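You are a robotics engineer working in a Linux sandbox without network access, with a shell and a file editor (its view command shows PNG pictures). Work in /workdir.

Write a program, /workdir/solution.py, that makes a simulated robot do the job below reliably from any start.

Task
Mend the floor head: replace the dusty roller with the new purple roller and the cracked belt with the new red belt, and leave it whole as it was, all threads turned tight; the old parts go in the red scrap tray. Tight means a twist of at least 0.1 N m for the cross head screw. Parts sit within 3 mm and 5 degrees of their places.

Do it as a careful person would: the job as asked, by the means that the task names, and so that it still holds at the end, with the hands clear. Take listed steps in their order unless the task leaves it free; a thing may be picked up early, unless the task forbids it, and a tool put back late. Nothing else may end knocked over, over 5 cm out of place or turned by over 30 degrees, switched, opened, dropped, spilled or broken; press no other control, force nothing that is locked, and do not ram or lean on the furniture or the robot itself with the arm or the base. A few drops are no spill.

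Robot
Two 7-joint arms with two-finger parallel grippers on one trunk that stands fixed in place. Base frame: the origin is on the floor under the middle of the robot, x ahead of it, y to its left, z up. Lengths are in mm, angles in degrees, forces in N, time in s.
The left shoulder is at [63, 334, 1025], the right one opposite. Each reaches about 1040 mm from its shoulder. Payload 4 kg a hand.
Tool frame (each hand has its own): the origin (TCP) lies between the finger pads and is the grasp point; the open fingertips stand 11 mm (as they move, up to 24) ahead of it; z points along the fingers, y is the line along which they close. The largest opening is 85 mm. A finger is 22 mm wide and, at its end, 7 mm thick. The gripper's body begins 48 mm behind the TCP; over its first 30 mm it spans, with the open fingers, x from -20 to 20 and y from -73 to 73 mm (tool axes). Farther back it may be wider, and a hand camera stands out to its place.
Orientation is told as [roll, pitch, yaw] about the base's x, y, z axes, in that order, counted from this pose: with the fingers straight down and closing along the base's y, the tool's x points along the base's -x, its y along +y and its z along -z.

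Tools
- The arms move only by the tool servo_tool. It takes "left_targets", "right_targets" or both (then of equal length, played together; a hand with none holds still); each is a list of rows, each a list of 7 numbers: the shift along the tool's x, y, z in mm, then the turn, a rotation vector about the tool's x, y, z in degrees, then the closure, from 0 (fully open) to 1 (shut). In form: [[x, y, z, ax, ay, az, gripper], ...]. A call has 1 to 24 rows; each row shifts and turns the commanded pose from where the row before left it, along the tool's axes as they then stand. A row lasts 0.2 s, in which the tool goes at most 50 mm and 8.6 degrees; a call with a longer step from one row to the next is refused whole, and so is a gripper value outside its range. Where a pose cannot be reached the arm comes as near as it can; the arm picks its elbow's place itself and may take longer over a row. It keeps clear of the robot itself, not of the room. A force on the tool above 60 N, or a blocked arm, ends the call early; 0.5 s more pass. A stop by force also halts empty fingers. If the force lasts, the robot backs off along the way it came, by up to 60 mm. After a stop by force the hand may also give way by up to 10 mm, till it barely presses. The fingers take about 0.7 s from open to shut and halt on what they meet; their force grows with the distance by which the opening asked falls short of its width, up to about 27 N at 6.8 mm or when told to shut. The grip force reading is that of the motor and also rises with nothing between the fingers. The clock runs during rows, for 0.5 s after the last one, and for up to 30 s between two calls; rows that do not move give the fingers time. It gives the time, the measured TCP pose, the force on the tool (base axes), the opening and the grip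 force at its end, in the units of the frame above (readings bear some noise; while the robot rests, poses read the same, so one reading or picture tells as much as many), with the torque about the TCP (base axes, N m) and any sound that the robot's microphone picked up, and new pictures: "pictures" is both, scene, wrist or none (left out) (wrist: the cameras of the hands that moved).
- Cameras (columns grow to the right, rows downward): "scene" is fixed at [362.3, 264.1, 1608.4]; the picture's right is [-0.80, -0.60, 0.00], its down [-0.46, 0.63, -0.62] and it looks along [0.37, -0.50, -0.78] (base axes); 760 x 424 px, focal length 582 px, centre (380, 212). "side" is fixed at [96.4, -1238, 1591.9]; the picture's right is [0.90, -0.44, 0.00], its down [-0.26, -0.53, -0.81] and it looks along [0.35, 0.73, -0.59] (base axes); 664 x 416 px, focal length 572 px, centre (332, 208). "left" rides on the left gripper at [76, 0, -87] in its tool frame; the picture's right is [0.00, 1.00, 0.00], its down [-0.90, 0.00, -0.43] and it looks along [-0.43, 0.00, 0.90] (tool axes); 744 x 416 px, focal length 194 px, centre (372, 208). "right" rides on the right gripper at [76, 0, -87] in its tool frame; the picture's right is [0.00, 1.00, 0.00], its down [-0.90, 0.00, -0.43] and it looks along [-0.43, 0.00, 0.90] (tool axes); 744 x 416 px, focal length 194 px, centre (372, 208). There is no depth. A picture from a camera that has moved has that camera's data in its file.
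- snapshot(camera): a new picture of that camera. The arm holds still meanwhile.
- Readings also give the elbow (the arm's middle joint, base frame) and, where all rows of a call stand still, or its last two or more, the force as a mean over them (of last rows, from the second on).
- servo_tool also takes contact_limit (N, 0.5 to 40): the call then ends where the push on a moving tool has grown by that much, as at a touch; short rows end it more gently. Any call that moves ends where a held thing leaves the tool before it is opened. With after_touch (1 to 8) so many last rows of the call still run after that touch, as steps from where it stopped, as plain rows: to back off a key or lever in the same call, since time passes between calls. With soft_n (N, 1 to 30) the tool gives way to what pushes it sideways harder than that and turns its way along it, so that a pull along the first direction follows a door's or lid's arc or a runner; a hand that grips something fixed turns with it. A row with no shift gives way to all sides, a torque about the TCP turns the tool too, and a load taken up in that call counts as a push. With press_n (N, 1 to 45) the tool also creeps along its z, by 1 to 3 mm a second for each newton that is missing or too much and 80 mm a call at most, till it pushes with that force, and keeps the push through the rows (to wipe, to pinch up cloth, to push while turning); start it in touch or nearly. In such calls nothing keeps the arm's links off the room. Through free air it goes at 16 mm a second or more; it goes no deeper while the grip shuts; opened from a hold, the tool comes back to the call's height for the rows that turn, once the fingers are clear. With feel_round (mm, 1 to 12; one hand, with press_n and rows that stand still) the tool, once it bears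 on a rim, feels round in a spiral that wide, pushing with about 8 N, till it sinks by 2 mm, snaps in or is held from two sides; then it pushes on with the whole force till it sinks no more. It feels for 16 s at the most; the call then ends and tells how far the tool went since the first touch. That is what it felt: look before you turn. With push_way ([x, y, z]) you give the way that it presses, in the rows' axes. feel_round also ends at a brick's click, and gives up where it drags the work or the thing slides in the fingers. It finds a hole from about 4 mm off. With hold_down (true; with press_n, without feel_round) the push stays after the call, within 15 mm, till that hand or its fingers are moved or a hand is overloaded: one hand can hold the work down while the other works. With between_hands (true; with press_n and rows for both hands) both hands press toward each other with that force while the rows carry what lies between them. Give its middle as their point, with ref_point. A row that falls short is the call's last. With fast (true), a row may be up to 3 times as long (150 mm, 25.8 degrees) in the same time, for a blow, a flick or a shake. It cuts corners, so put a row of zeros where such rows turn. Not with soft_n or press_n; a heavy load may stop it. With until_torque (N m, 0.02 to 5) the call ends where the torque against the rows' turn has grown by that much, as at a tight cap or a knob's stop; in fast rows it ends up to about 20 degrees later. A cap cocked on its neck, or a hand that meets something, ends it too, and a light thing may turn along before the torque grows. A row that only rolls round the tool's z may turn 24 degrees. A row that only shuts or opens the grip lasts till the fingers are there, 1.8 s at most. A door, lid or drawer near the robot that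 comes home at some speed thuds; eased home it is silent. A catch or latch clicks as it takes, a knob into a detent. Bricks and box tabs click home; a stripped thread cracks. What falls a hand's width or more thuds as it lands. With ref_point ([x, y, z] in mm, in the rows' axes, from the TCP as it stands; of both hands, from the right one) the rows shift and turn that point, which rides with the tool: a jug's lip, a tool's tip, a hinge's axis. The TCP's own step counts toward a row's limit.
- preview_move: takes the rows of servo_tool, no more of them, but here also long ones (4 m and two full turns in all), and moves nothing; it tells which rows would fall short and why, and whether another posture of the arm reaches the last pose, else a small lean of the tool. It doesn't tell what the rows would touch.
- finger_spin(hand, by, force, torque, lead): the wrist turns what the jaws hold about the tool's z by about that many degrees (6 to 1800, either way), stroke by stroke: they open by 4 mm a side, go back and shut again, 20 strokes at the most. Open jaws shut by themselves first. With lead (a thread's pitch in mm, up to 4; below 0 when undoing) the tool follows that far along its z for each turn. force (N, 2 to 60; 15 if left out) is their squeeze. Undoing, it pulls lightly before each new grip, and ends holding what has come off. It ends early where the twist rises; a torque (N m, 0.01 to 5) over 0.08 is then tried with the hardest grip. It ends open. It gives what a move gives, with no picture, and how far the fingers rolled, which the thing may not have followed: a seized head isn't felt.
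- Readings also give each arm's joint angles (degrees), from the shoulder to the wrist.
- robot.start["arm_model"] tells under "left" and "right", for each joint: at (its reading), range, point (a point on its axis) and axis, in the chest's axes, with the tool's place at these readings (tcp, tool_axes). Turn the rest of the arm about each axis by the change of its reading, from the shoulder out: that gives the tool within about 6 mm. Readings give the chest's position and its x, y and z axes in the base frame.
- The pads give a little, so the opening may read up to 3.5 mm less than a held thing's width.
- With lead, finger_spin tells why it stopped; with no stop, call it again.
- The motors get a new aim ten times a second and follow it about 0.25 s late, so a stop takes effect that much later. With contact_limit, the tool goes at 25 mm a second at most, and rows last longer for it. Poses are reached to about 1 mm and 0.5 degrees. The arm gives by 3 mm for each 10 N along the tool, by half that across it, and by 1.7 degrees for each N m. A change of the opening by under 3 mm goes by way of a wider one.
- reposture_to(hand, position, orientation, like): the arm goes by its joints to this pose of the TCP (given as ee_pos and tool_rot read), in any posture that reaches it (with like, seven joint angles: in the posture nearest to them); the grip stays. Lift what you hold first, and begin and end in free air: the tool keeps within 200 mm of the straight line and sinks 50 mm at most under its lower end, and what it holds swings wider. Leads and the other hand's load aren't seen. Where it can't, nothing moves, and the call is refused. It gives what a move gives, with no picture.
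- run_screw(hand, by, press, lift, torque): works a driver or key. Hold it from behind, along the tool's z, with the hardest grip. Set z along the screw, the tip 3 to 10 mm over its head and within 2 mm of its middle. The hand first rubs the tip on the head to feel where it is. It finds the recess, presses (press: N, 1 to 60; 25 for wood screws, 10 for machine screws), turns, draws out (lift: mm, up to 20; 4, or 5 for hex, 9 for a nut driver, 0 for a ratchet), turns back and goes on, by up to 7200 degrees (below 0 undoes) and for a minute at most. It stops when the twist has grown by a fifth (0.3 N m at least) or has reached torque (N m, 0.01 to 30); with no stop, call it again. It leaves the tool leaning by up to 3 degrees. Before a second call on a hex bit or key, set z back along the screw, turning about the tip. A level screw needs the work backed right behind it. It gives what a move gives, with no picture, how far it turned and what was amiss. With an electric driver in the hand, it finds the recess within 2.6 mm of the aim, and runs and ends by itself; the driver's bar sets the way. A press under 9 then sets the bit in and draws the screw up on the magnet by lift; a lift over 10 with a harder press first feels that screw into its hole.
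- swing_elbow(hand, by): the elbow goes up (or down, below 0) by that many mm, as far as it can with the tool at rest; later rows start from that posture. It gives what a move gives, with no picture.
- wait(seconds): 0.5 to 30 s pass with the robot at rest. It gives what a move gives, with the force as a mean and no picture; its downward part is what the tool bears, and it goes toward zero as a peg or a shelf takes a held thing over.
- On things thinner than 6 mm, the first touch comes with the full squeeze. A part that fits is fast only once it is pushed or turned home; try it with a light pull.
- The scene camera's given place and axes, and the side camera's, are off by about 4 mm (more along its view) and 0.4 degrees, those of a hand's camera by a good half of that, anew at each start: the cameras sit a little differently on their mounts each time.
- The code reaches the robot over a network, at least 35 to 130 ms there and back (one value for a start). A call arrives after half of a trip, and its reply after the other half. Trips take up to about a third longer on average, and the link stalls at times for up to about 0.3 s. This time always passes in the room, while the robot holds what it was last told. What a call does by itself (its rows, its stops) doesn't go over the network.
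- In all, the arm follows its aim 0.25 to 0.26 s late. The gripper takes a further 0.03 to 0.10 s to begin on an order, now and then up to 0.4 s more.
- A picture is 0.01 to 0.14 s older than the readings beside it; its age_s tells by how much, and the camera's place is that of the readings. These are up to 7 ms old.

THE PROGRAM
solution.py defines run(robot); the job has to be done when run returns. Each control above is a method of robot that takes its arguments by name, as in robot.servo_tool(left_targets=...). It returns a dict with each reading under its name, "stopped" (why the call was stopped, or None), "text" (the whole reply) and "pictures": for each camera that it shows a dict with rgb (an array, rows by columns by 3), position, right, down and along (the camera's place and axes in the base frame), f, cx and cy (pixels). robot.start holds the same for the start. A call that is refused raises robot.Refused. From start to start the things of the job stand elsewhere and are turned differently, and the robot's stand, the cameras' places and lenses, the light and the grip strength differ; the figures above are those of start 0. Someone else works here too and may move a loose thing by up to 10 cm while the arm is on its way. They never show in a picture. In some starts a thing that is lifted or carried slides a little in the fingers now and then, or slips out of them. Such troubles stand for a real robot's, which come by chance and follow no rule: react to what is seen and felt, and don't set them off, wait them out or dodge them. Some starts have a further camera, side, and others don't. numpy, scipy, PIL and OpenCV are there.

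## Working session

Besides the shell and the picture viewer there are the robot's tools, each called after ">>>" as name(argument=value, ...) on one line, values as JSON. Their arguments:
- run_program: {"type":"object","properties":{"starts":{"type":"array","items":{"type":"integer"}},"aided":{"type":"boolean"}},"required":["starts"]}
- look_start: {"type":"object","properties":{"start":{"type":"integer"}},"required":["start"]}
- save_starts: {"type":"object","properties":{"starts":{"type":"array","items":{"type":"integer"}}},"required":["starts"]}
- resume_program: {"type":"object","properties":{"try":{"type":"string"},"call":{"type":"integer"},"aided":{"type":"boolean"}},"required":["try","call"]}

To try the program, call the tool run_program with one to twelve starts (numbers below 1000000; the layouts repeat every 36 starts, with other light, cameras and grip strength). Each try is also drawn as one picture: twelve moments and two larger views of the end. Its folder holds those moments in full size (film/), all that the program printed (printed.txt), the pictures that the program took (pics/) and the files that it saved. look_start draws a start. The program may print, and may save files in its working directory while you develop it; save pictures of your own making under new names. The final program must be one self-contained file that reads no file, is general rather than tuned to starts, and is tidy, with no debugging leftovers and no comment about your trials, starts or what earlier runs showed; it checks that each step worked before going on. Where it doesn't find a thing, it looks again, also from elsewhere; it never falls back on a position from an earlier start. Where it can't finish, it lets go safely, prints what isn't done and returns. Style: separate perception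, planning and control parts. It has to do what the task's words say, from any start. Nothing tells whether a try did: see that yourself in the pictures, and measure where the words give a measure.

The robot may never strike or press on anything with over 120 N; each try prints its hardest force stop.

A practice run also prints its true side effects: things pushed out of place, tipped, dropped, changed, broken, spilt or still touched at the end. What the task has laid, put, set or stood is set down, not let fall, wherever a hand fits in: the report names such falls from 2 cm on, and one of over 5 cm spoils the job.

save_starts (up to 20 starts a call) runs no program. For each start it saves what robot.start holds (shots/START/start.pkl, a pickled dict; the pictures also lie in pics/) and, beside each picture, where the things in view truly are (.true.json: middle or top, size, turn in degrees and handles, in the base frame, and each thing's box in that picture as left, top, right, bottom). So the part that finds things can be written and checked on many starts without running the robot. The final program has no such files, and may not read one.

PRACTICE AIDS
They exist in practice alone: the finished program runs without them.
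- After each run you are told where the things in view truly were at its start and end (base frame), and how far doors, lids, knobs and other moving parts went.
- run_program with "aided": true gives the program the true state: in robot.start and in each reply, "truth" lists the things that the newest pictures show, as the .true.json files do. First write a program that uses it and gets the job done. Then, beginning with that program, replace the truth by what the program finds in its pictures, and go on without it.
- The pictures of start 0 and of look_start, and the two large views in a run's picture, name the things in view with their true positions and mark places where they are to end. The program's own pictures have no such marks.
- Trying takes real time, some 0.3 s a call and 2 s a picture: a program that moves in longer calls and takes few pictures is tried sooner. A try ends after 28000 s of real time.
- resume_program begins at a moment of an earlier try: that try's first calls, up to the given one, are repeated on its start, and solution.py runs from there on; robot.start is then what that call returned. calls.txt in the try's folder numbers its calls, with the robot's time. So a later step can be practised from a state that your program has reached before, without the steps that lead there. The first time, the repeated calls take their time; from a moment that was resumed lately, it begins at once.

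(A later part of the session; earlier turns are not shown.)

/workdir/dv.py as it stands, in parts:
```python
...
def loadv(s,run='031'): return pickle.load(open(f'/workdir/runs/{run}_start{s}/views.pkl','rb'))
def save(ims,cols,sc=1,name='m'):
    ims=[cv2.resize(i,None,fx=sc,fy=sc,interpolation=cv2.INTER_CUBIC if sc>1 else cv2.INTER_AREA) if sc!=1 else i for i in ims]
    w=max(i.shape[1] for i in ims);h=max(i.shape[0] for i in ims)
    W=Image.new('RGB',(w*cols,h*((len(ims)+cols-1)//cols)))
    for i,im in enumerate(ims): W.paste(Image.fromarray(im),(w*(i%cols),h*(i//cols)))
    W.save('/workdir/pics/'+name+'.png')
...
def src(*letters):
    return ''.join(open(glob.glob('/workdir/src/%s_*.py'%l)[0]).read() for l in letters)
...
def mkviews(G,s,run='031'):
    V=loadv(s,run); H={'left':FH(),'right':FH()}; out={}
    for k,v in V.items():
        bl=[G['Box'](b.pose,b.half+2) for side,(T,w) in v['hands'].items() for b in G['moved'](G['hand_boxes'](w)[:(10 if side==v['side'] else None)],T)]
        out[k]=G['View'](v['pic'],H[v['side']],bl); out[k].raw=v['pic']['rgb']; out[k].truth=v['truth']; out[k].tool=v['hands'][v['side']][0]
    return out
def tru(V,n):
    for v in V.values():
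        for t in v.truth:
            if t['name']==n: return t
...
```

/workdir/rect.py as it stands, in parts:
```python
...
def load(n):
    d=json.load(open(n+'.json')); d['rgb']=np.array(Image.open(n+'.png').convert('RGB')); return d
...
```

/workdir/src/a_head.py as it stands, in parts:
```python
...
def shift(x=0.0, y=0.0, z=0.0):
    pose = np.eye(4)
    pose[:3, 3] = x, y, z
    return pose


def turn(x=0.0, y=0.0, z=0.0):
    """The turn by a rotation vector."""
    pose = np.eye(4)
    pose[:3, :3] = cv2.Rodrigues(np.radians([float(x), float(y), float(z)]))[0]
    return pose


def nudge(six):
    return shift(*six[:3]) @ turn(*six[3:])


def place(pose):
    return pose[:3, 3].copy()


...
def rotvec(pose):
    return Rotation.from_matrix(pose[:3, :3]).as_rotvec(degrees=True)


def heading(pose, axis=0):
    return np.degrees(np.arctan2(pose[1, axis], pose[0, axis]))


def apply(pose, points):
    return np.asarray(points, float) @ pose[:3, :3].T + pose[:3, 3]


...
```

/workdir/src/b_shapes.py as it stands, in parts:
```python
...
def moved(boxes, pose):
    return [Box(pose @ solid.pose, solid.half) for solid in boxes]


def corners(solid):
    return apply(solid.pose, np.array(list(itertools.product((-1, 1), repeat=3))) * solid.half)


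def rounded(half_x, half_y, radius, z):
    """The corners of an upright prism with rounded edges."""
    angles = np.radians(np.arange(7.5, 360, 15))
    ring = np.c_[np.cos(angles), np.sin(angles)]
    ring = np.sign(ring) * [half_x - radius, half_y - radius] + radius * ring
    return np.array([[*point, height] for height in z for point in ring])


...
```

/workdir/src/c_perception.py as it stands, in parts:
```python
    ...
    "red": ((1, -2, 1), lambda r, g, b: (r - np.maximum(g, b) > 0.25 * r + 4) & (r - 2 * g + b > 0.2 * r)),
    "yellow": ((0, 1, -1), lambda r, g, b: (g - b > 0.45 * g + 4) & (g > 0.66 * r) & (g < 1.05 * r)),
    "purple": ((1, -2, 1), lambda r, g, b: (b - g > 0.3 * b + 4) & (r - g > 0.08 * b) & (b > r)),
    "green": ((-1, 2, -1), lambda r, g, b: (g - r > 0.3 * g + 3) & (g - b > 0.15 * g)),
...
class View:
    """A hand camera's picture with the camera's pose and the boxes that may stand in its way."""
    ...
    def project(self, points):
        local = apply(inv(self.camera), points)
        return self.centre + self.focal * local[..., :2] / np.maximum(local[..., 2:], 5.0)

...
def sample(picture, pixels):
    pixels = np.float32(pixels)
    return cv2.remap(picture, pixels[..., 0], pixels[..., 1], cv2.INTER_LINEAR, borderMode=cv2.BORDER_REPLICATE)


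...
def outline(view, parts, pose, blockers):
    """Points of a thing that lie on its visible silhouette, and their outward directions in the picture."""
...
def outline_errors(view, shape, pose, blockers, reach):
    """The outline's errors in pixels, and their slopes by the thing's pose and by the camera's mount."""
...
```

View /workdir/pics/m.png

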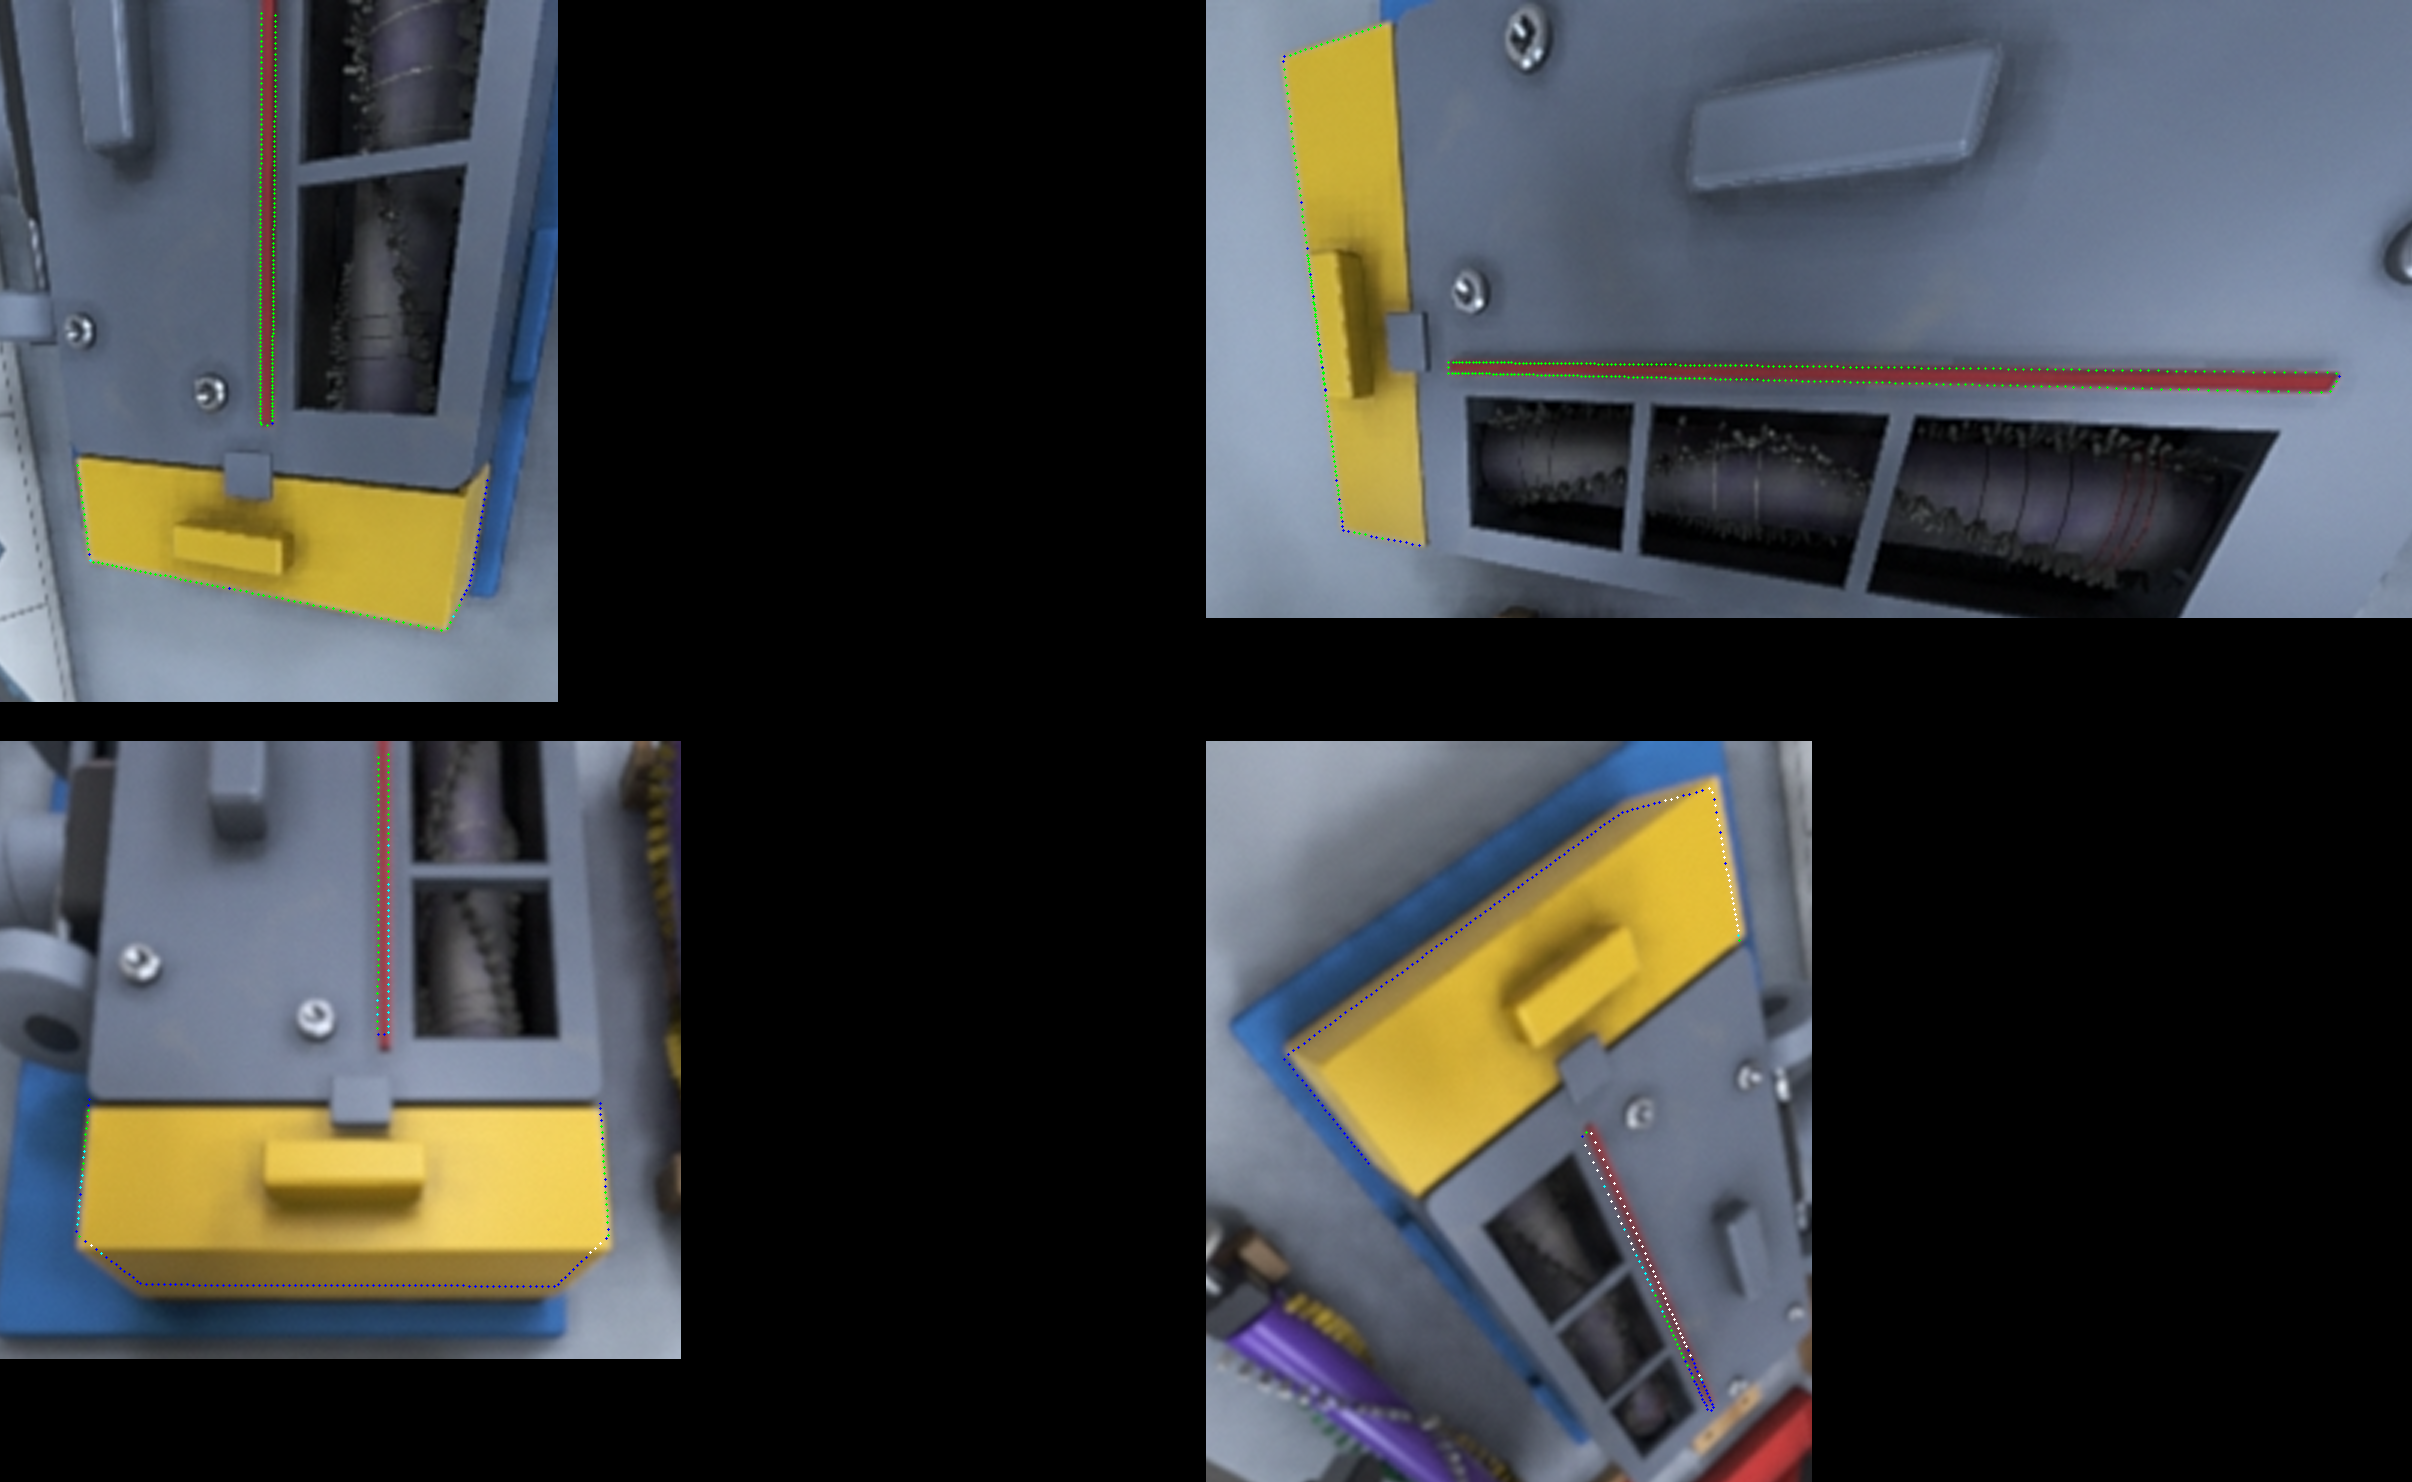

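```bash
cd /workdir && cat start0/pics/000_left.json; echo; cat > t4.py <<'EOF'
from dv import *
import sys
exec(src(*'abc')); G=globals()
COLOURS['yellow']=((0,1,-1),lambda r,g,b:(g-b>0.2*g+4)&(g>0.66*r)&(g<1.05*r))
B=np.array([[[-11.7,-9.0],[-83,87],[4,6.5]],[[-68,68],[101.5,143],[-40,3]],[[-18,18],[118.5,130.5],[0,15]]],float)
def model(B): return [Patch('red',[corners(box(*B[0]))]),Patch('yellow',[corners(box(*B[1])),corners(box(*B[2]))])]
own=[box((-69,69),(-101,104),(-50,1)),box((-9,9),(90,113),(0,8)),box((22,39),(-26,20),(0,17)),box((-69,69),(95,104),(0,5))]
sets=[]
for s in (26,9,2,13,27,20):
    V=mkviews(G,s); t=tru(V,'grey sole plate')['centre']
    for pre in ('','l_'): sets.append([s,pre,[v for k,v in V.items() if k[:-1] in (pre+'s',pre+'c')],shift(t[0],t[1]-5,780),shift(t[0],t[1]-5,780),np.zeros(5)])
def proj(self,points):
    L=self.hand.lens; local=apply(inv(self.camera),points); n=local[...,:2]/np.maximum(local[...,2:],5.0)
    r2=np.minimum((n**2).sum(-1,keepdims=True),5)
    return self.centre+L[2:4]+self.focal*n*(1+L[0]/100+L[1]/100*r2)
View.project=proj
B0=B.copy(); LP=np.array(eval(sys.argv[1]))+1e-5
for S in sets: S[2][0].hand.lens=S[5]
for it in range(14):
    H=np.diag(np.ones(18)/2.5**2); g=-(B-B0).ravel()/2.5**2; keep=[]
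    reach=[8,8,6,6,4,4,3,3][it] if it<8 else 2
    for S in sets:
        E=[];J=[]
        for v in S[2]:
            for pi,p in enumerate(model(B)):
                bl=moved(own,S[3]); P,N=outline(v,p.parts,S[3],bl); e,sl=outline_errors(v,[p],S[3],bl,reach); X=np.zeros((len(P),3,3,2))
                if not len(P): continue
                for b in ([0],[1,2])[pi]:
                    ins=np.all((P>B[b,:,0]-1e-6)&(P<B[b,:,1]+1e-6),1)
                    for a in range(3):
                        for k in range(2): X[:,b,a,k]=ins*(abs(P[:,a]-B[b,a,k])<1e-6)*sl[:,a]
                loc=apply(inv(v.camera)@S[3],P); n=loc[:,:2]/loc[:,2:]; d=(n*N).sum(1)*v.focal/100
                E.append(e-S[5][4]); J.append(np.c_[sl[:,[0,1,2,5,6,7,8,9,10,11]],d,d*(n**2).sum(1),N,np.ones(len(P)),X.reshape(-1,18)])
        E=np.concatenate(E);J=np.concatenate(J); ok=E==E; sh=ok.mean(); E=E[ok];J=J[ok]; w=1/(1+(E/(.4*reach))**2)**2
        A=(J.T*w)@J; b=(J.T*w)@E
        pr=np.r_[.4,.4,.4,5,2.5,2.5,2.5,.25,.25,.25,LP]; m=S[2][0].hand.mount_fix; dr=np.r_[place(S[3])-place(S[4]),0,place(m),rotvec(m),S[5]]; n=15
        A[:n,:n]+=np.diag(1/pr**2); b[:n]-=dr/pr**2
        K=A[n:,:n]@inv(A[:n,:n]); H+=A[n:,n:]-K@A[:n,n:]; g+=b[n:]-K@b[:n]; keep.append((A,b))
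        if it==13: print(S[0],S[1],dr[:3],round(heading(S[3]),2),'%.2f'%sh,dr[4:],'rms %.2f'%np.sqrt((w*E**2).sum()/w.sum()))
    dB=np.linalg.solve(H,g)*(it>1); B+=dB.reshape(3,3,2)
    for S,(A,b) in zip(sets,keep):
        x=np.linalg.solve(A[:n,:n],b[:n]-A[:n,n:]@dB); S[3]=S[3]@nudge([*x[:3],0,0,x[3]]); h=S[2][0].hand; h.mount_fix=h.mount_fix@nudge(x[4:10]); S[5]+=x[10:]
print(B.reshape(3,6))
EOF
python t4.py "[0,0,0,0,0]"; python t4.py "[3,3,3,3,1]"
```

```text
{"position": [300.1, -16.8, 1179.8], "right": [-0.0001, 1.0, 0.0011], "down": [0.903, -0.0004, 0.4296], "along": [0.4296, 0.001, -0.903], "f": 193.9, "cx": 372.0, "cy": 208.0, "age_s": 0.033}
26  [-0.83 -0.73 -0.65] 0.14 0.93 [-0.08 -1.81  0.   -0.07  0.11  0.04 -0.   -0.   -0.   -0.    0.  ] rms 0.22
26 l_ [-0.18 -0.31  0.09] 0.04 0.90 [ 0.98  0.44  0.71  0.05  0.04 -0.15  0.   -0.    0.   -0.    0.  ] rms 0.20
9  [-0.68  0.88  0.03] 0.03 0.99 [-0.49  1.64 -0.56  0.22  0.12 -0.18 -0.    0.   -0.   -0.    0.  ] rms 0.21
9 l_ [-0.43 -0.1   0.65] 0.12 0.97 [ 1.32  4.22  1.18 -0.14 -0.14 -0.13 -0.   -0.    0.   -0.    0.  ] rms 0.21
2  [ 0.85  0.61 -0.15] 0.09 0.93 [-1.58  1.56  2.42 -0.02 -0.   -0.24  0.   -0.   -0.   -0.    0.  ] rms 0.26
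2 l_ [-0.36 -0.03  0.15] -0.06 0.92 [ 0.17 -1.04  2.91 -0.22 -0.17 -0.09  0.    0.    0.   -0.    0.  ] rms 0.19
13  [ 0.96  0.26 -0.54] -0.02 1.00 [ 1.09  0.28  2.47  0.01  0.13  0.09 -0.   -0.    0.   -0.    0.  ] rms 0.21
13 l_ [0.12 0.09 0.06] 0.04 0.99 [-1.11  0.97  2.5   0.02  0.26  0.05  0.    0.   -0.    0.   -0.  ] rms 0.25
27  [ 0.89 -0.98  0.16] 0.13 0.98 [ 0.18 -1.28 -1.59  0.09  0.19  0.07 -0.   -0.   -0.   -0.    0.  ] rms 0.28
27 l_ [ 0.32 -0.38  0.41] 0.07 0.97 [ 2.22  0.49 -1.32 -0.01  0.05 -0.13 -0.    0.    0.    0.    0.  ] rms 0.23
20  [-0.56  0.92 -0.2 ] 0.0 0.99 [ 2.33  0.65 -0.41 -0.33 -0.19 -0.22  0.    0.   -0.   -0.    0.  ] rms 0.22
20 l_ [-0.1  -0.17 -0.07] 0.04 0.96 [ 1.69  0.03  5.72  0.   -0.13 -0.11 -0.    0.    0.    0.   -0.  ] rms 0.23
[[-11.86  -9.02 -81.38  87.56   5.13   6.97]
 [-67.64  67.65 101.5  142.64 -42.41   2.53]
 [-18.    18.21 118.5  130.75   0.    13.72]]
26  [-0.88 -0.9  -0.56] 0.07 0.94 [ 0.04 -3.32  3.45  0.01  0.03  0.08 -1.31  0.05 -0.08 -1.37  0.86] rms 0.18
26 l_ [-0.18 -0.22  0.04] -0.01 0.91 [ 0.69 -1.14  3.22 -0.03  0.09 -0.09 -0.7   0.04 -0.06 -0.79  0.89] rms 0.17
9  [-0.67  0.77  0.07] 0.01 1.00 [-0.5   0.13  2.38  0.2   0.07 -0.18 -1.04  0.04 -0.18 -0.96  0.82] rms 0.16
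9 l_ [-0.43  0.08  0.49] 0.01 0.99 [ 0.61  2.31  4.46 -0.07 -0.09 -0.01 -0.99  0.12 -0.37 -1.59  0.84] rms 0.15
2  [ 0.75  0.52 -0.09] 0.0 0.94 [-1.97  0.22  5.11  0.11 -0.11 -0.15 -0.86  0.03 -0.71 -1.41  0.92] rms 0.21
2 l_ [-0.28  0.12  0.11] -0.06 0.92 [-0.04 -2.54  5.63 -0.19 -0.12 -0.08 -0.8   0.16 -0.06 -1.12  0.84] rms 0.15
13  [ 1.05  0.1  -0.53] 0.0 1.00 [ 1.13 -1.08  5.31 -0.05  0.12  0.06 -1.02  0.04 -0.02 -0.64  0.87] rms 0.16
13 l_ [0.18 0.24 0.05] 0.05 0.99 [-0.94 -0.17  4.37 -0.22  0.11 -0.01 -0.33 -0.1  -0.5   0.36  0.78] rms 0.17
27  [ 0.76 -1.2   0.02] -0.04 1.00 [ 0.33 -2.81  2.51  0.06 -0.08  0.16 -1.52 -0.14 -0.68 -0.84  0.87] rms 0.22
27 l_ [ 0.34 -0.22  0.37] 0.05 0.98 [ 2.04 -0.64  1.03 -0.2   0.12 -0.1  -0.74 -0.03  0.1   0.05  0.85] rms 0.18
20  [-0.51  0.76 -0.06] 0.01 1.00 [ 2.19 -0.93  2.55 -0.2  -0.15 -0.21 -0.89  0.12  0.01 -1.55  0.8 ] rms 0.17
20 l_ [-0.12 -0.    0.03] 0.03 0.96 [ 1.71 -0.89  7.48 -0.16 -0.03 -0.08 -0.49  0.09  0.4   0.2   0.83] rms 0.18
[[-11.31  -9.59 -79.15  87.     5.69   6.5 ]
 [-66.56  66.37 101.5  141.49 -41.42   2.19]
 [-18.    18.4  118.5  129.94   0.    13.07]]
```

```bash
cd /workdir && python - <<'EOF'
from dv import *
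V=loadv(26); W=loadv(2)
save([V[k]['pic']['rgb'] for k in ('s0','s2','d0','d1')]+[W[k]['pic']['rgb'] for k in ('r0','b0')],2)
EOF
python - <<'EOF'
import json,glob
for s in range(36):
    T=None
    for f in glob.glob(f'/workdir/shots/{s}/pics/*.true.json'):
        d=json.load(open(f)); d=d if isinstance(d,list) else d.get('things',d)
        for t in d:
            if t['name']=='red belt': T=t
    print(s,{k:v for k,v in T.items() if k not in('name','box','size')} if T else None,end=' | ')
EOF
```

```text
0 {'centre': [584.0, -435.0, 741.0], 'yaw': -90.0, 'tilt': 2, 'foot_top_z': [723.0, 758.0]} | 1 {'centre': [619.0, -402.0, 733.0], 'yaw': 72.0, 'tilt': 6, 'foot_top_z': [713.0, 752.0]} | 2 {'centre': [504.0, -199.0, 724.0], 'yaw': -110.0, 'tilt': 90, 'foot_top_z': [720.0, 729.0]} | 3 {'centre': [611.0, -476.0, 733.0], 'yaw': -113.0, 'tilt': 6, 'foot_top_z': [713.0, 752.0]} | 4 {'centre': [544.0, -407.0, 733.0], 'yaw': 82.0, 'tilt': 6, 'foot_top_z': [713.0, 752.0]} | 5 {'centre': [584.0, -485.0, 741.0], 'yaw': -90.0, 'tilt': 2, 'foot_top_z': [723.0, 758.0]} | 6 {'centre': [535.0, -479.0, 724.0], 'yaw': -5.0, 'tilt': 90, 'foot_top_z': [720.0, 729.0]} | 7 {'centre': [500.0, -442.0, 724.0], 'yaw': 11.0, 'tilt': 90, 'foot_top_z': [720.0, 729.0]} | 8 {'centre': [499.0, -424.0, 724.0], 'yaw': -29.0, 'tilt': 90, 'foot_top_z': [720.0, 729.0]} | 9 {'centre': [842.0, -364.0, 724.0], 'yaw': -87.0, 'tilt': 90, 'foot_top_z': [720.0, 729.0]} | 10 {'centre': [584.0, -435.0, 741.0], 'yaw': -90.0, 'tilt': 2, 'foot_top_z': [723.0, 758.0]} | 11 {'centre': [503.0, -303.0, 724.0], 'yaw': -38.0, 'tilt': 90, 'foot_top_z': [720.0, 729.0]} | 12 {'centre': [629.0, -394.0, 724.0], 'yaw': -94.0, 'tilt': 90, 'foot_top_z': [720.0, 729.0]} | 13 {'centre': [753.0, -462.0, 733.0], 'yaw': 52.0, 'tilt':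 6, 'foot_top_z': [713.0, 752.0]} | 14 {'centre': [627.0, -402.0, 733.0], 'yaw': -84.0, 'tilt': 6, 'foot_top_z': [713.0, 752.0]} | 15 {'centre': [582.0, -404.0, 724.0], 'yaw': -30.0, 'tilt': 90, 'foot_top_z': [720.0, 729.0]} | 16 {'centre': [827.0, -327.0, 724.0], 'yaw': 52.0, 'tilt': 90, 'foot_top_z': [720.0, 729.0]} | 17 {'centre': [593.0, -390.0, 724.0], 'yaw': -122.0, 'tilt': 90, 'foot_top_z': [720.0, 729.0]} | 18 {'centre': [509.0, -340.0, 724.0], 'yaw': -124.0, 'tilt': 90, 'foot_top_z': [720.0, 729.0]} | 19 {'centre': [841.0, -357.0, 724.0], 'yaw': 41.0, 'tilt': 90, 'foot_top_z': [720.0, 729.0]} | 20 {'centre': [539.0, -486.0, 724.0], 'yaw': 148.0, 'tilt': 90, 'foot_top_z': [720.0, 729.0]} | 21 {'centre': [617.0, -486.0, 733.0], 'yaw': 106.0, 'tilt': 6, 'foot_top_z': [713.0, 752.0]} | 22 {'centre': [567.0, -397.0, 733.0], 'yaw': -68.0, 'tilt': 6, 'foot_top_z': [713.0, 752.0]} | 23 {'centre': [583.0, -389.0, 724.0], 'yaw': -51.0, 'tilt': 90, 'foot_top_z': [720.0, 729.0]} | 24 {'centre': [754.0, -431.0, 733.0], 'yaw': -10.0, 'tilt': 6, 'foot_top_z': [713.0, 752.0]} | 25 {'centre': [593.0, -332.0, 724.0], 'yaw': 73.0, 'tilt': 90, 'foot_top_z': [720.0, 729.0]} | 26 {'centre': [584.0, -435.0, 741.0], 'yaw': -90.0, 'tilt': 2, 'foot_top_z': [723.0, 758.0]} | 27 {'centre': [771.0, -438.0, 733.0], 'yaw': -157.0, 'tilt': 6, 'foot_top_z': [713.0, 752.0]} | 28 {'centre': [584.0, -485.0, 741.0], 'yaw': -90.0, 'tilt': 2, 'foot_top_z': [723.0, 758.0]} | 29 {'centre': [584.0, -435.0, 741.0], 'yaw': -90.0, 'tilt': 2, 'foot_top_z': [723.0, 758.0]} | 30 {'centre': [584.0, -485.0, 741.0], 'yaw': -90.0, 'tilt': 2, 'foot_top_z': [723.0, 758.0]} | 31 {'centre': [584.0, -435.0, 741.0], 'yaw': -90.0, 'tilt': 2, 'foot_top_z': [723.0, 758.0]} | 32 {'centre': [584.0, -435.0, 741.0], 'yaw': -90.0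, 'tilt': 2, 'foot_top_z': [723.0, 758.0]} | 33 {'centre': [527.0, -449.0, 733.0], 'yaw': 8.0, 'tilt': 6, 'foot_top_z': [713.0, 752.0]} | 34 {'centre': [566.0, -533.0, 724.0], 'yaw': 171.0, 'tilt': 90, 'foot_top_z': [720.0, 729.0]} | 35 {'centre': [584.0, -435.0, 741.0], 'yaw': -90.0, 'tilt': 2, 'foot_top_z': [723.0, 758.0]} | 
```

View /workdir/pics/m.png

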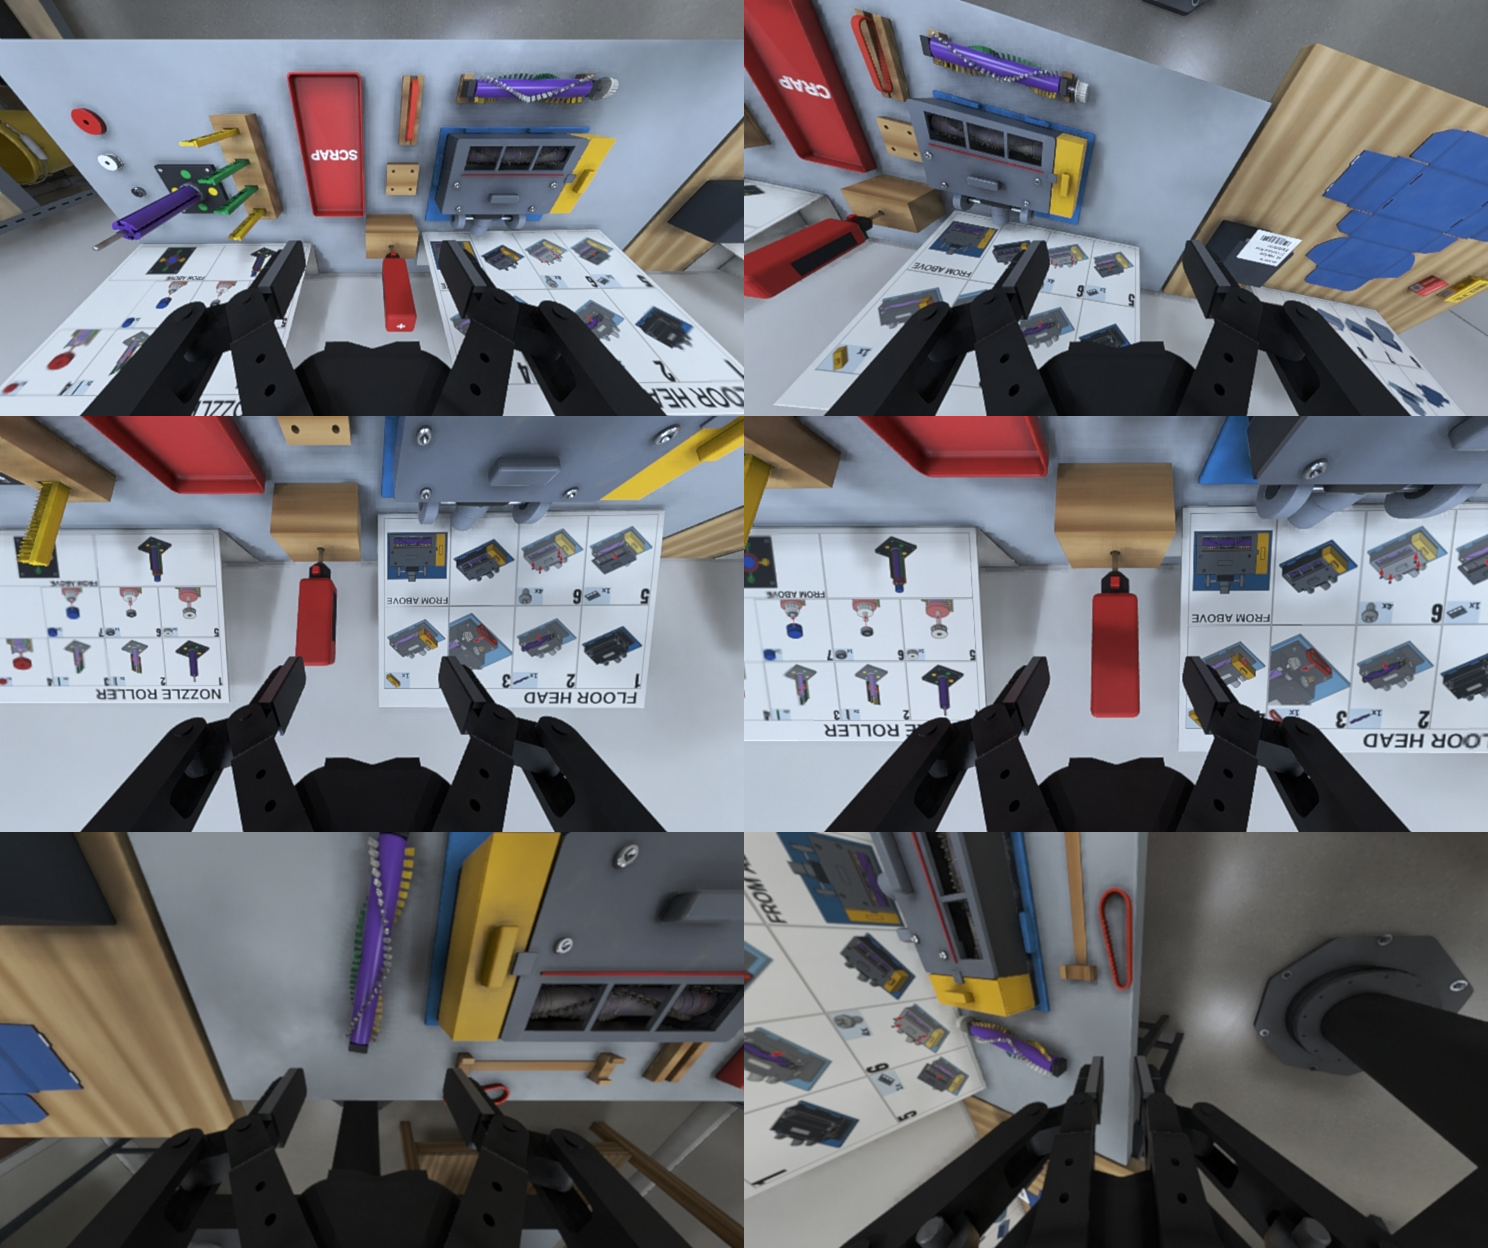

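```bash
cd /workdir && ls runs/026_start26/ runs/030_start26 runs/023_start26 runs/019_start26| tr '\n' ' '; python - <<'EOF'
import json,glob,collections
c=collections.Counter()
for s in range(40):
    T={}
    for f in glob.glob(f'/workdir/shots/{s}/pics/*.true.json'):
        d=json.load(open(f)); d=d if isinstance(d,list) else d.get('things',d)
        for t in d: T[t['name'][:7]+t['name'][-5:]]=t
    b=[v for k,v in T.items() if k.startswith('way bar')]; d=T.get('electririver')
    c[(str(b[0].get('centre')) if b else None,str(d['centre']),d.get('yaw'))]+=1
print(c)
EOF
cat lib0.py | head -70
```

```text
runs/019_start26: a0.json a0.png a1.json a1.png a2.json a2.png a3.json a3.png a4.json a4.png calls.txt film film.png pics printed.txt solution.py  runs/023_start26: a0.json a0.png a1.json a1.png a2.json a2.png a3.json a3.png a4.json a4.png a5.json a5.png a6.json a6.png b0.json b0.png b1.json b1.png calls.txt film film.png pics printed.txt solution.py  runs/026_start26/: a0.json a0.png a1.json a1.png a5.json a5.png a6.json a6.png a7.json a7.png a8.json a8.png calls.txt film film.png pics printed.txt s0.json s0.png s1.json s1.png s2.json s2.png s3.json s3.png solution.py t0.json t0.png t1.json t1.png t2.json t2.png t3.json t3.png u0.json u0.png u1.json u1.png u2.json u2.png u3.json u3.png  runs/030_start26: a0.json a0.png b0.json b0.png b1.json b1.png calls.txt film film.png pics printed.txt solution.py import numpy as np, json, pickle
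from scipy.spatial.transform import Rotation as Rot
from PIL import Image
R0=np.diag([-1.,1.,-1.])
def rpy(r,p,y): return Rot.from_euler('xyz',[r,p,y],degrees=True).as_matrix()@R0
def to_rpy(R): return Rot.from_matrix(R@R0).as_euler('xyz',degrees=True)
class Arm:
    def __init__(s,robot,side):
        s.r=robot; s.side=side; s.last=robot.start; s.g=0.0 if robot.start[side+'_gripper_width']>83 else 1-robot.start[side+'_gripper_width']/85
        if robot.start[side+'_finger_force']>12: s.g=1.0
        s.cp=s.p; s.cR=s.R
    def rd(s,k): return s.last[s.side+'_'+k]
    @property
    def p(s): return np.array(s.rd('ee_pos'),float)
    @property
    def R(s): return rpy(*s.rd('tool_rot'))
    def show(s,tag=''):
        L=s.last
        extra=[l for l in L['text'].split('\n') if not l.startswith(('left_','right_','chest','t:','right joints allow','stops so','left joints allow'))]
        print(tag,s.side[0],'t',L['t'],s.rd('ee_pos'),s.rd('tool_rot'),'F',s.rd('contact_force'),'M',s.rd('moment'),'w',s.rd('gripper_width'),s.rd('finger_force'),'|',' / '.join(extra).replace("the force on the tool changed by as much as was asked; the commanded pose now lies on the row's line, as far along as the tool got",'touch')[:700])
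    def rows(s,rows,**k):
        s.last=s.r.servo_tool(**{s.side+'_targets':[[float(v) for v in r] for r in rows]},**k); return s.last
    def move(s,p=None,R=None,g=None,step=45,astep=8,tag='',settle=2,**k):
        p0,Ra=s.cp,s.cR
        p=p0 if p is None else np.array(p,float); R=Ra if R is None else R
        if g is not None: s.g=g
        rv=Rot.from_matrix(Ra.T@R).as_rotvec()
        n=max(1,int(np.ceil(max(np.linalg.norm(p-p0)/step,np.degrees(np.linalg.norm(rv))/astep))))
        rows=[]
        for i in range(n):
            Ri=Ra@Rot.from_rotvec(rv*i/n).as_matrix()
            rows.append([*(Ri.T@(p-p0)/n),*np.degrees(rv/n),s.g])
        if settle: rows+=[[0,0,0,0,0,0,s.g]]*settle; n=len(rows)
        for i in range(0,n,24):
            s.rows(rows[i:i+24],**k)
            if s.last['stopped']: break
        if s.last['stopped']:
            u=p-p0; L=np.linalg.norm(u)
            s.cp=p0+u*((s.p-p0)@u)/L**2 if L>0 and 'line' in s.last['text'] else s.p; s.cR=R if np.linalg.norm(rv)<.01 else s.R
        elif 'out of reach' in s.last['text']: s.show('SHORT'); raise SystemExit
        else: s.cp,s.cR=p,R
        if tag or s.last['stopped'] or 'reach' in s.last['text'] or 'sound' in s.last['text'] or 'heard' in s.last['text']: s.show(tag or 'mv')
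        return s.last
    def rel(s,d,**k): return s.move(s.cp+np.array(d,float),**k)
    def grip(s,w):
        s.g=float(np.clip(1-w/85,0,1)); s.rows([[0,0,0,0,0,0,s.g]]); s.show('grip')
    def snap(s,name,cam=None):
        o=s.r.snapshot(camera=cam or s.side); P=o['pictures'][cam or s.side]
        Image.fromarray(P['rgb']).save(name+'.png')
        d={k:np.asarray(v).tolist() for k,v in P.items() if k!='rgb'}; d['tcp']=s.rd('ee_pos'); d['rot']=s.rd('tool_rot'); d['truth']=o.get('truth')
        json.dump(d,open(name+'.json','w'))
        return o

def tr(o,*names):
    out=[]
    for t in o.get('truth') or []:
        if any(n in t['name'] for n in names): out.append(t['name'][-9:]+' '+' '.join(str(t[k]).replace('.0,',',').replace('.0]',']') for k in ('centre','yaw','tilt','pivot','axis','now') if k in t and not(k=='centre' and 'pivot' in t)))
    print('   T','; '.join(out))
SCREWS=[(693,-354),(741,-340),(741,-205),(693,-188)]
RD=rpy(0,-55,0)
def dpos(x,y,ztip): return np.array([x,y,ztip+136.])-RD[:,2]*6
def still(A,n): return [[0,0,0,0,0,0,A.g]]*n
def press(A,f,n,way=(0,0,-1.),**k):
    d=A.cR.T@np.array(way,float); return A.rows(still(A,n),press_n=f,push_way=list(map(float,d)),**k)
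def sync(A): A.cp=A.p; 
def tipto(A,p,R=None,ahead=24,**k):
    R=A.cR if R is None else R
    return A.move(np.array(p,float)-R[:,2]*ahead,R,**k)
Z=rpy(0,0,0); Q=rpy(0,0,90); H=rpy(0,0,180); W=rpy(0,0,270)
def rx(a): return Rot.from_euler('x',a,degrees=True).as_matrix()Traceback (most recent call last):
  File "<stdin>", line 9, in <module>
TypeError: 'NoneType' object is not subscriptable
```

```bash
cd /workdir && python - <<'EOF'
import json,glob,collections
c=collections.Counter()
for s in range(40):
    T={}
    for f in glob.glob(f'/workdir/shots/{s}/pics/*.true.json'):
        d=json.load(open(f)); d=d if isinstance(d,list) else d.get('things',d)
        for t in d: T[t['name']]=t
    b=[v for k,v in T.items() if k.startswith('way bar')]; d=T.get('electric cross screwdriver',{})
    c[(str(b[0].get('centre')) if b else None,str(d.get('centre')),d.get('yaw'))]+=1
print(c)
from dv import *
ims=[np.array(Image.open(f'runs/{r}_start26/{n}.png').convert('RGB')) for r,n in (('026','a7'),('026','s3'),('030','a0'),('030','b0'),('023','a2'),('019','a3'))]
save(ims,2)
EOF
```

```text
Counter({(None, '[829.0, -460.0, 879.0]', -90.0): 17, ('[834.0, -460.0, 828.0]', '[829.0, -460.0, 879.0]', -90.0): 15, (None, 'None', None): 4, ('[834.0, -510.0, 828.0]', '[829.0, -510.0, 879.0]', -90.0): 3, (None, '[829.0, -510.0, 879.0]', -90.0): 1})
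```

View /workdir/pics/m.png

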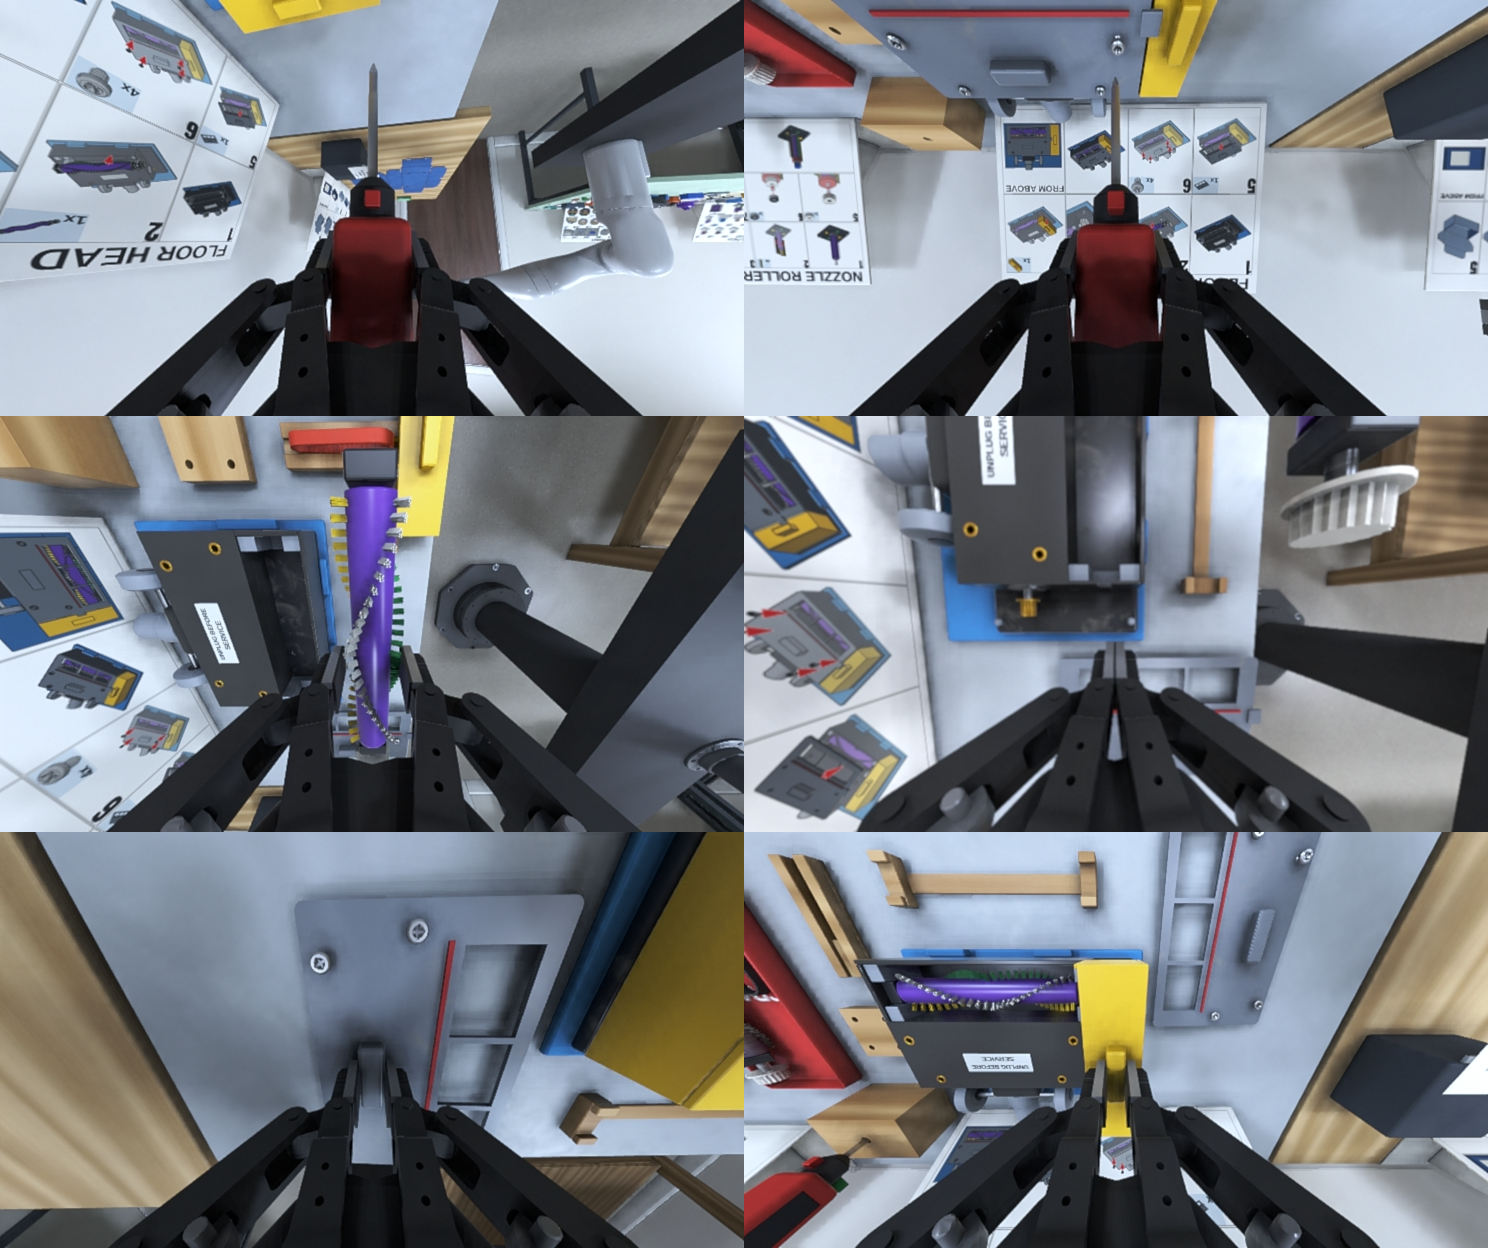

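```bash
cd /workdir && python - <<'EOF'
import re
p='src/c_perception.py'; s=open(p).read()
s=s.replace('''    "yellow": ((0, 1, -1), lambda r, g, b: (g - b > 0.45 * g + 4) & (g > 0.66 * r) & (g < 1.05 * r)),
''','''    "yellow": ((0, 1, -1), lambda r, g, b: (g - b > 0.5 * g + 4) & (g > 0.66 * r) & (g < 1.05 * r)),
    "yellowish": ((0, 1, -1), lambda r, g, b: (g - b > 0.2 * g + 4) & (g > 0.6 * r) & (g < 1.05 * r)),
''')
open(p,'w').write(s)
EOF
cat >> dv.py <<'EOF'
def calib(G,s):
    V=mkviews(G,s); box,corners,Patch,shift=G['box'],G['corners'],G['Patch'],G['shift']
    B=np.array([[[-11.9,-9.0],[-81.4,87.6],[5.1,7.0]],[[-67.65,67.65],[101.5,142.65],[-42.4,2.5]],[[-18,18],[118.7,130.7],[0,13.8]]])
    M=[Patch('red',[corners(box(*B[0]))]),Patch('yellowish',[corners(box(*B[1])),corners(box(*B[2]))])]
    own=[box((-69,69),(-101,104),(-50,1)),box((-9,9),(90,113),(0,8)),box((22,39),(-26,20),(0,17)),box((-69,69),(95,104),(0,5))]
    t=tru(V,'grey sole plate')['centre']; H={}
    for pre in ('','l_'): H[pre]=G['fit']([v for k,v in V.items() if k[:-1] in (pre+'s',pre+'c')],M,shift(t[0],t[1]-5,780),[20,20,20,0,0,5],own=own,calibrate=True).pose
    return V,H
EOF
cat > t5.py <<'EOF'
from dv import *
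exec(src(*'abc')); G=globals()
from scipy.optimize import minimize
def cyl(r,y0,y1): return apply(turn(x=-90),rounded(r,r,r,(y0,y1)))
D=[]
for s in (26,9,13,27):
    V,H=calib(G,s); D.append((V,H['']))
def cost(vs,M,P,bl=()):
    e=np.concatenate([outline_errors(v,M,P,bl,2)[0] for v in vs]); return np.mean(np.where(e==e,np.minimum(e*e,1),1))
for V,H in D:
    vs=[V[k] for k in ('s1','s2','c0','r0','r1')]
    def f(x): return cost(vs,[Patch('purple',[cyl(*x[:3])])],H@shift(x[3],20,x[4]))
    x=np.array([12,-95,72,-133,-37.])
    for rep in range(2):
        for i,w in ((3,2),(4,2),(0,2),(1,8),(2,8)):
            c=np.linspace(-w,w,17)/(1+2*rep); x[i]+=c[np.argmin([f(x+np.eye(5)[i]*d) for d in c])]
    print(x,f(x))
V,H=D[0]; P=H@shift(x[3],20,x[4]); ims=[]
for k in ('r0','r1'):
  for r in (12,18):
    y,a=np.meshgrid(np.arange(-115,115,.2),np.radians(np.arange(-120,120,1)))
    uv=V[k].project(apply(P,np.stack([r*np.sin(a),y,r*np.cos(a)],-1))); im=sample(V[k].raw,uv).copy(); im[::30,::4]=255; im[::4,75::100]=255; ims.append(im)
save(ims,1)
EOF
python t5.py
```

```text
[  12.    -97.     71.33 -133.25  -36.17] 0.403598176962077
[  12.08  -98.     71.33 -132.83  -37.75] 0.368400862100584
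[  12.    -97.33   71.   -133.    -36.33] 0.3899617029544259
[  12.    -98.     72.   -133.    -37.33] 0.43531547987404867
```

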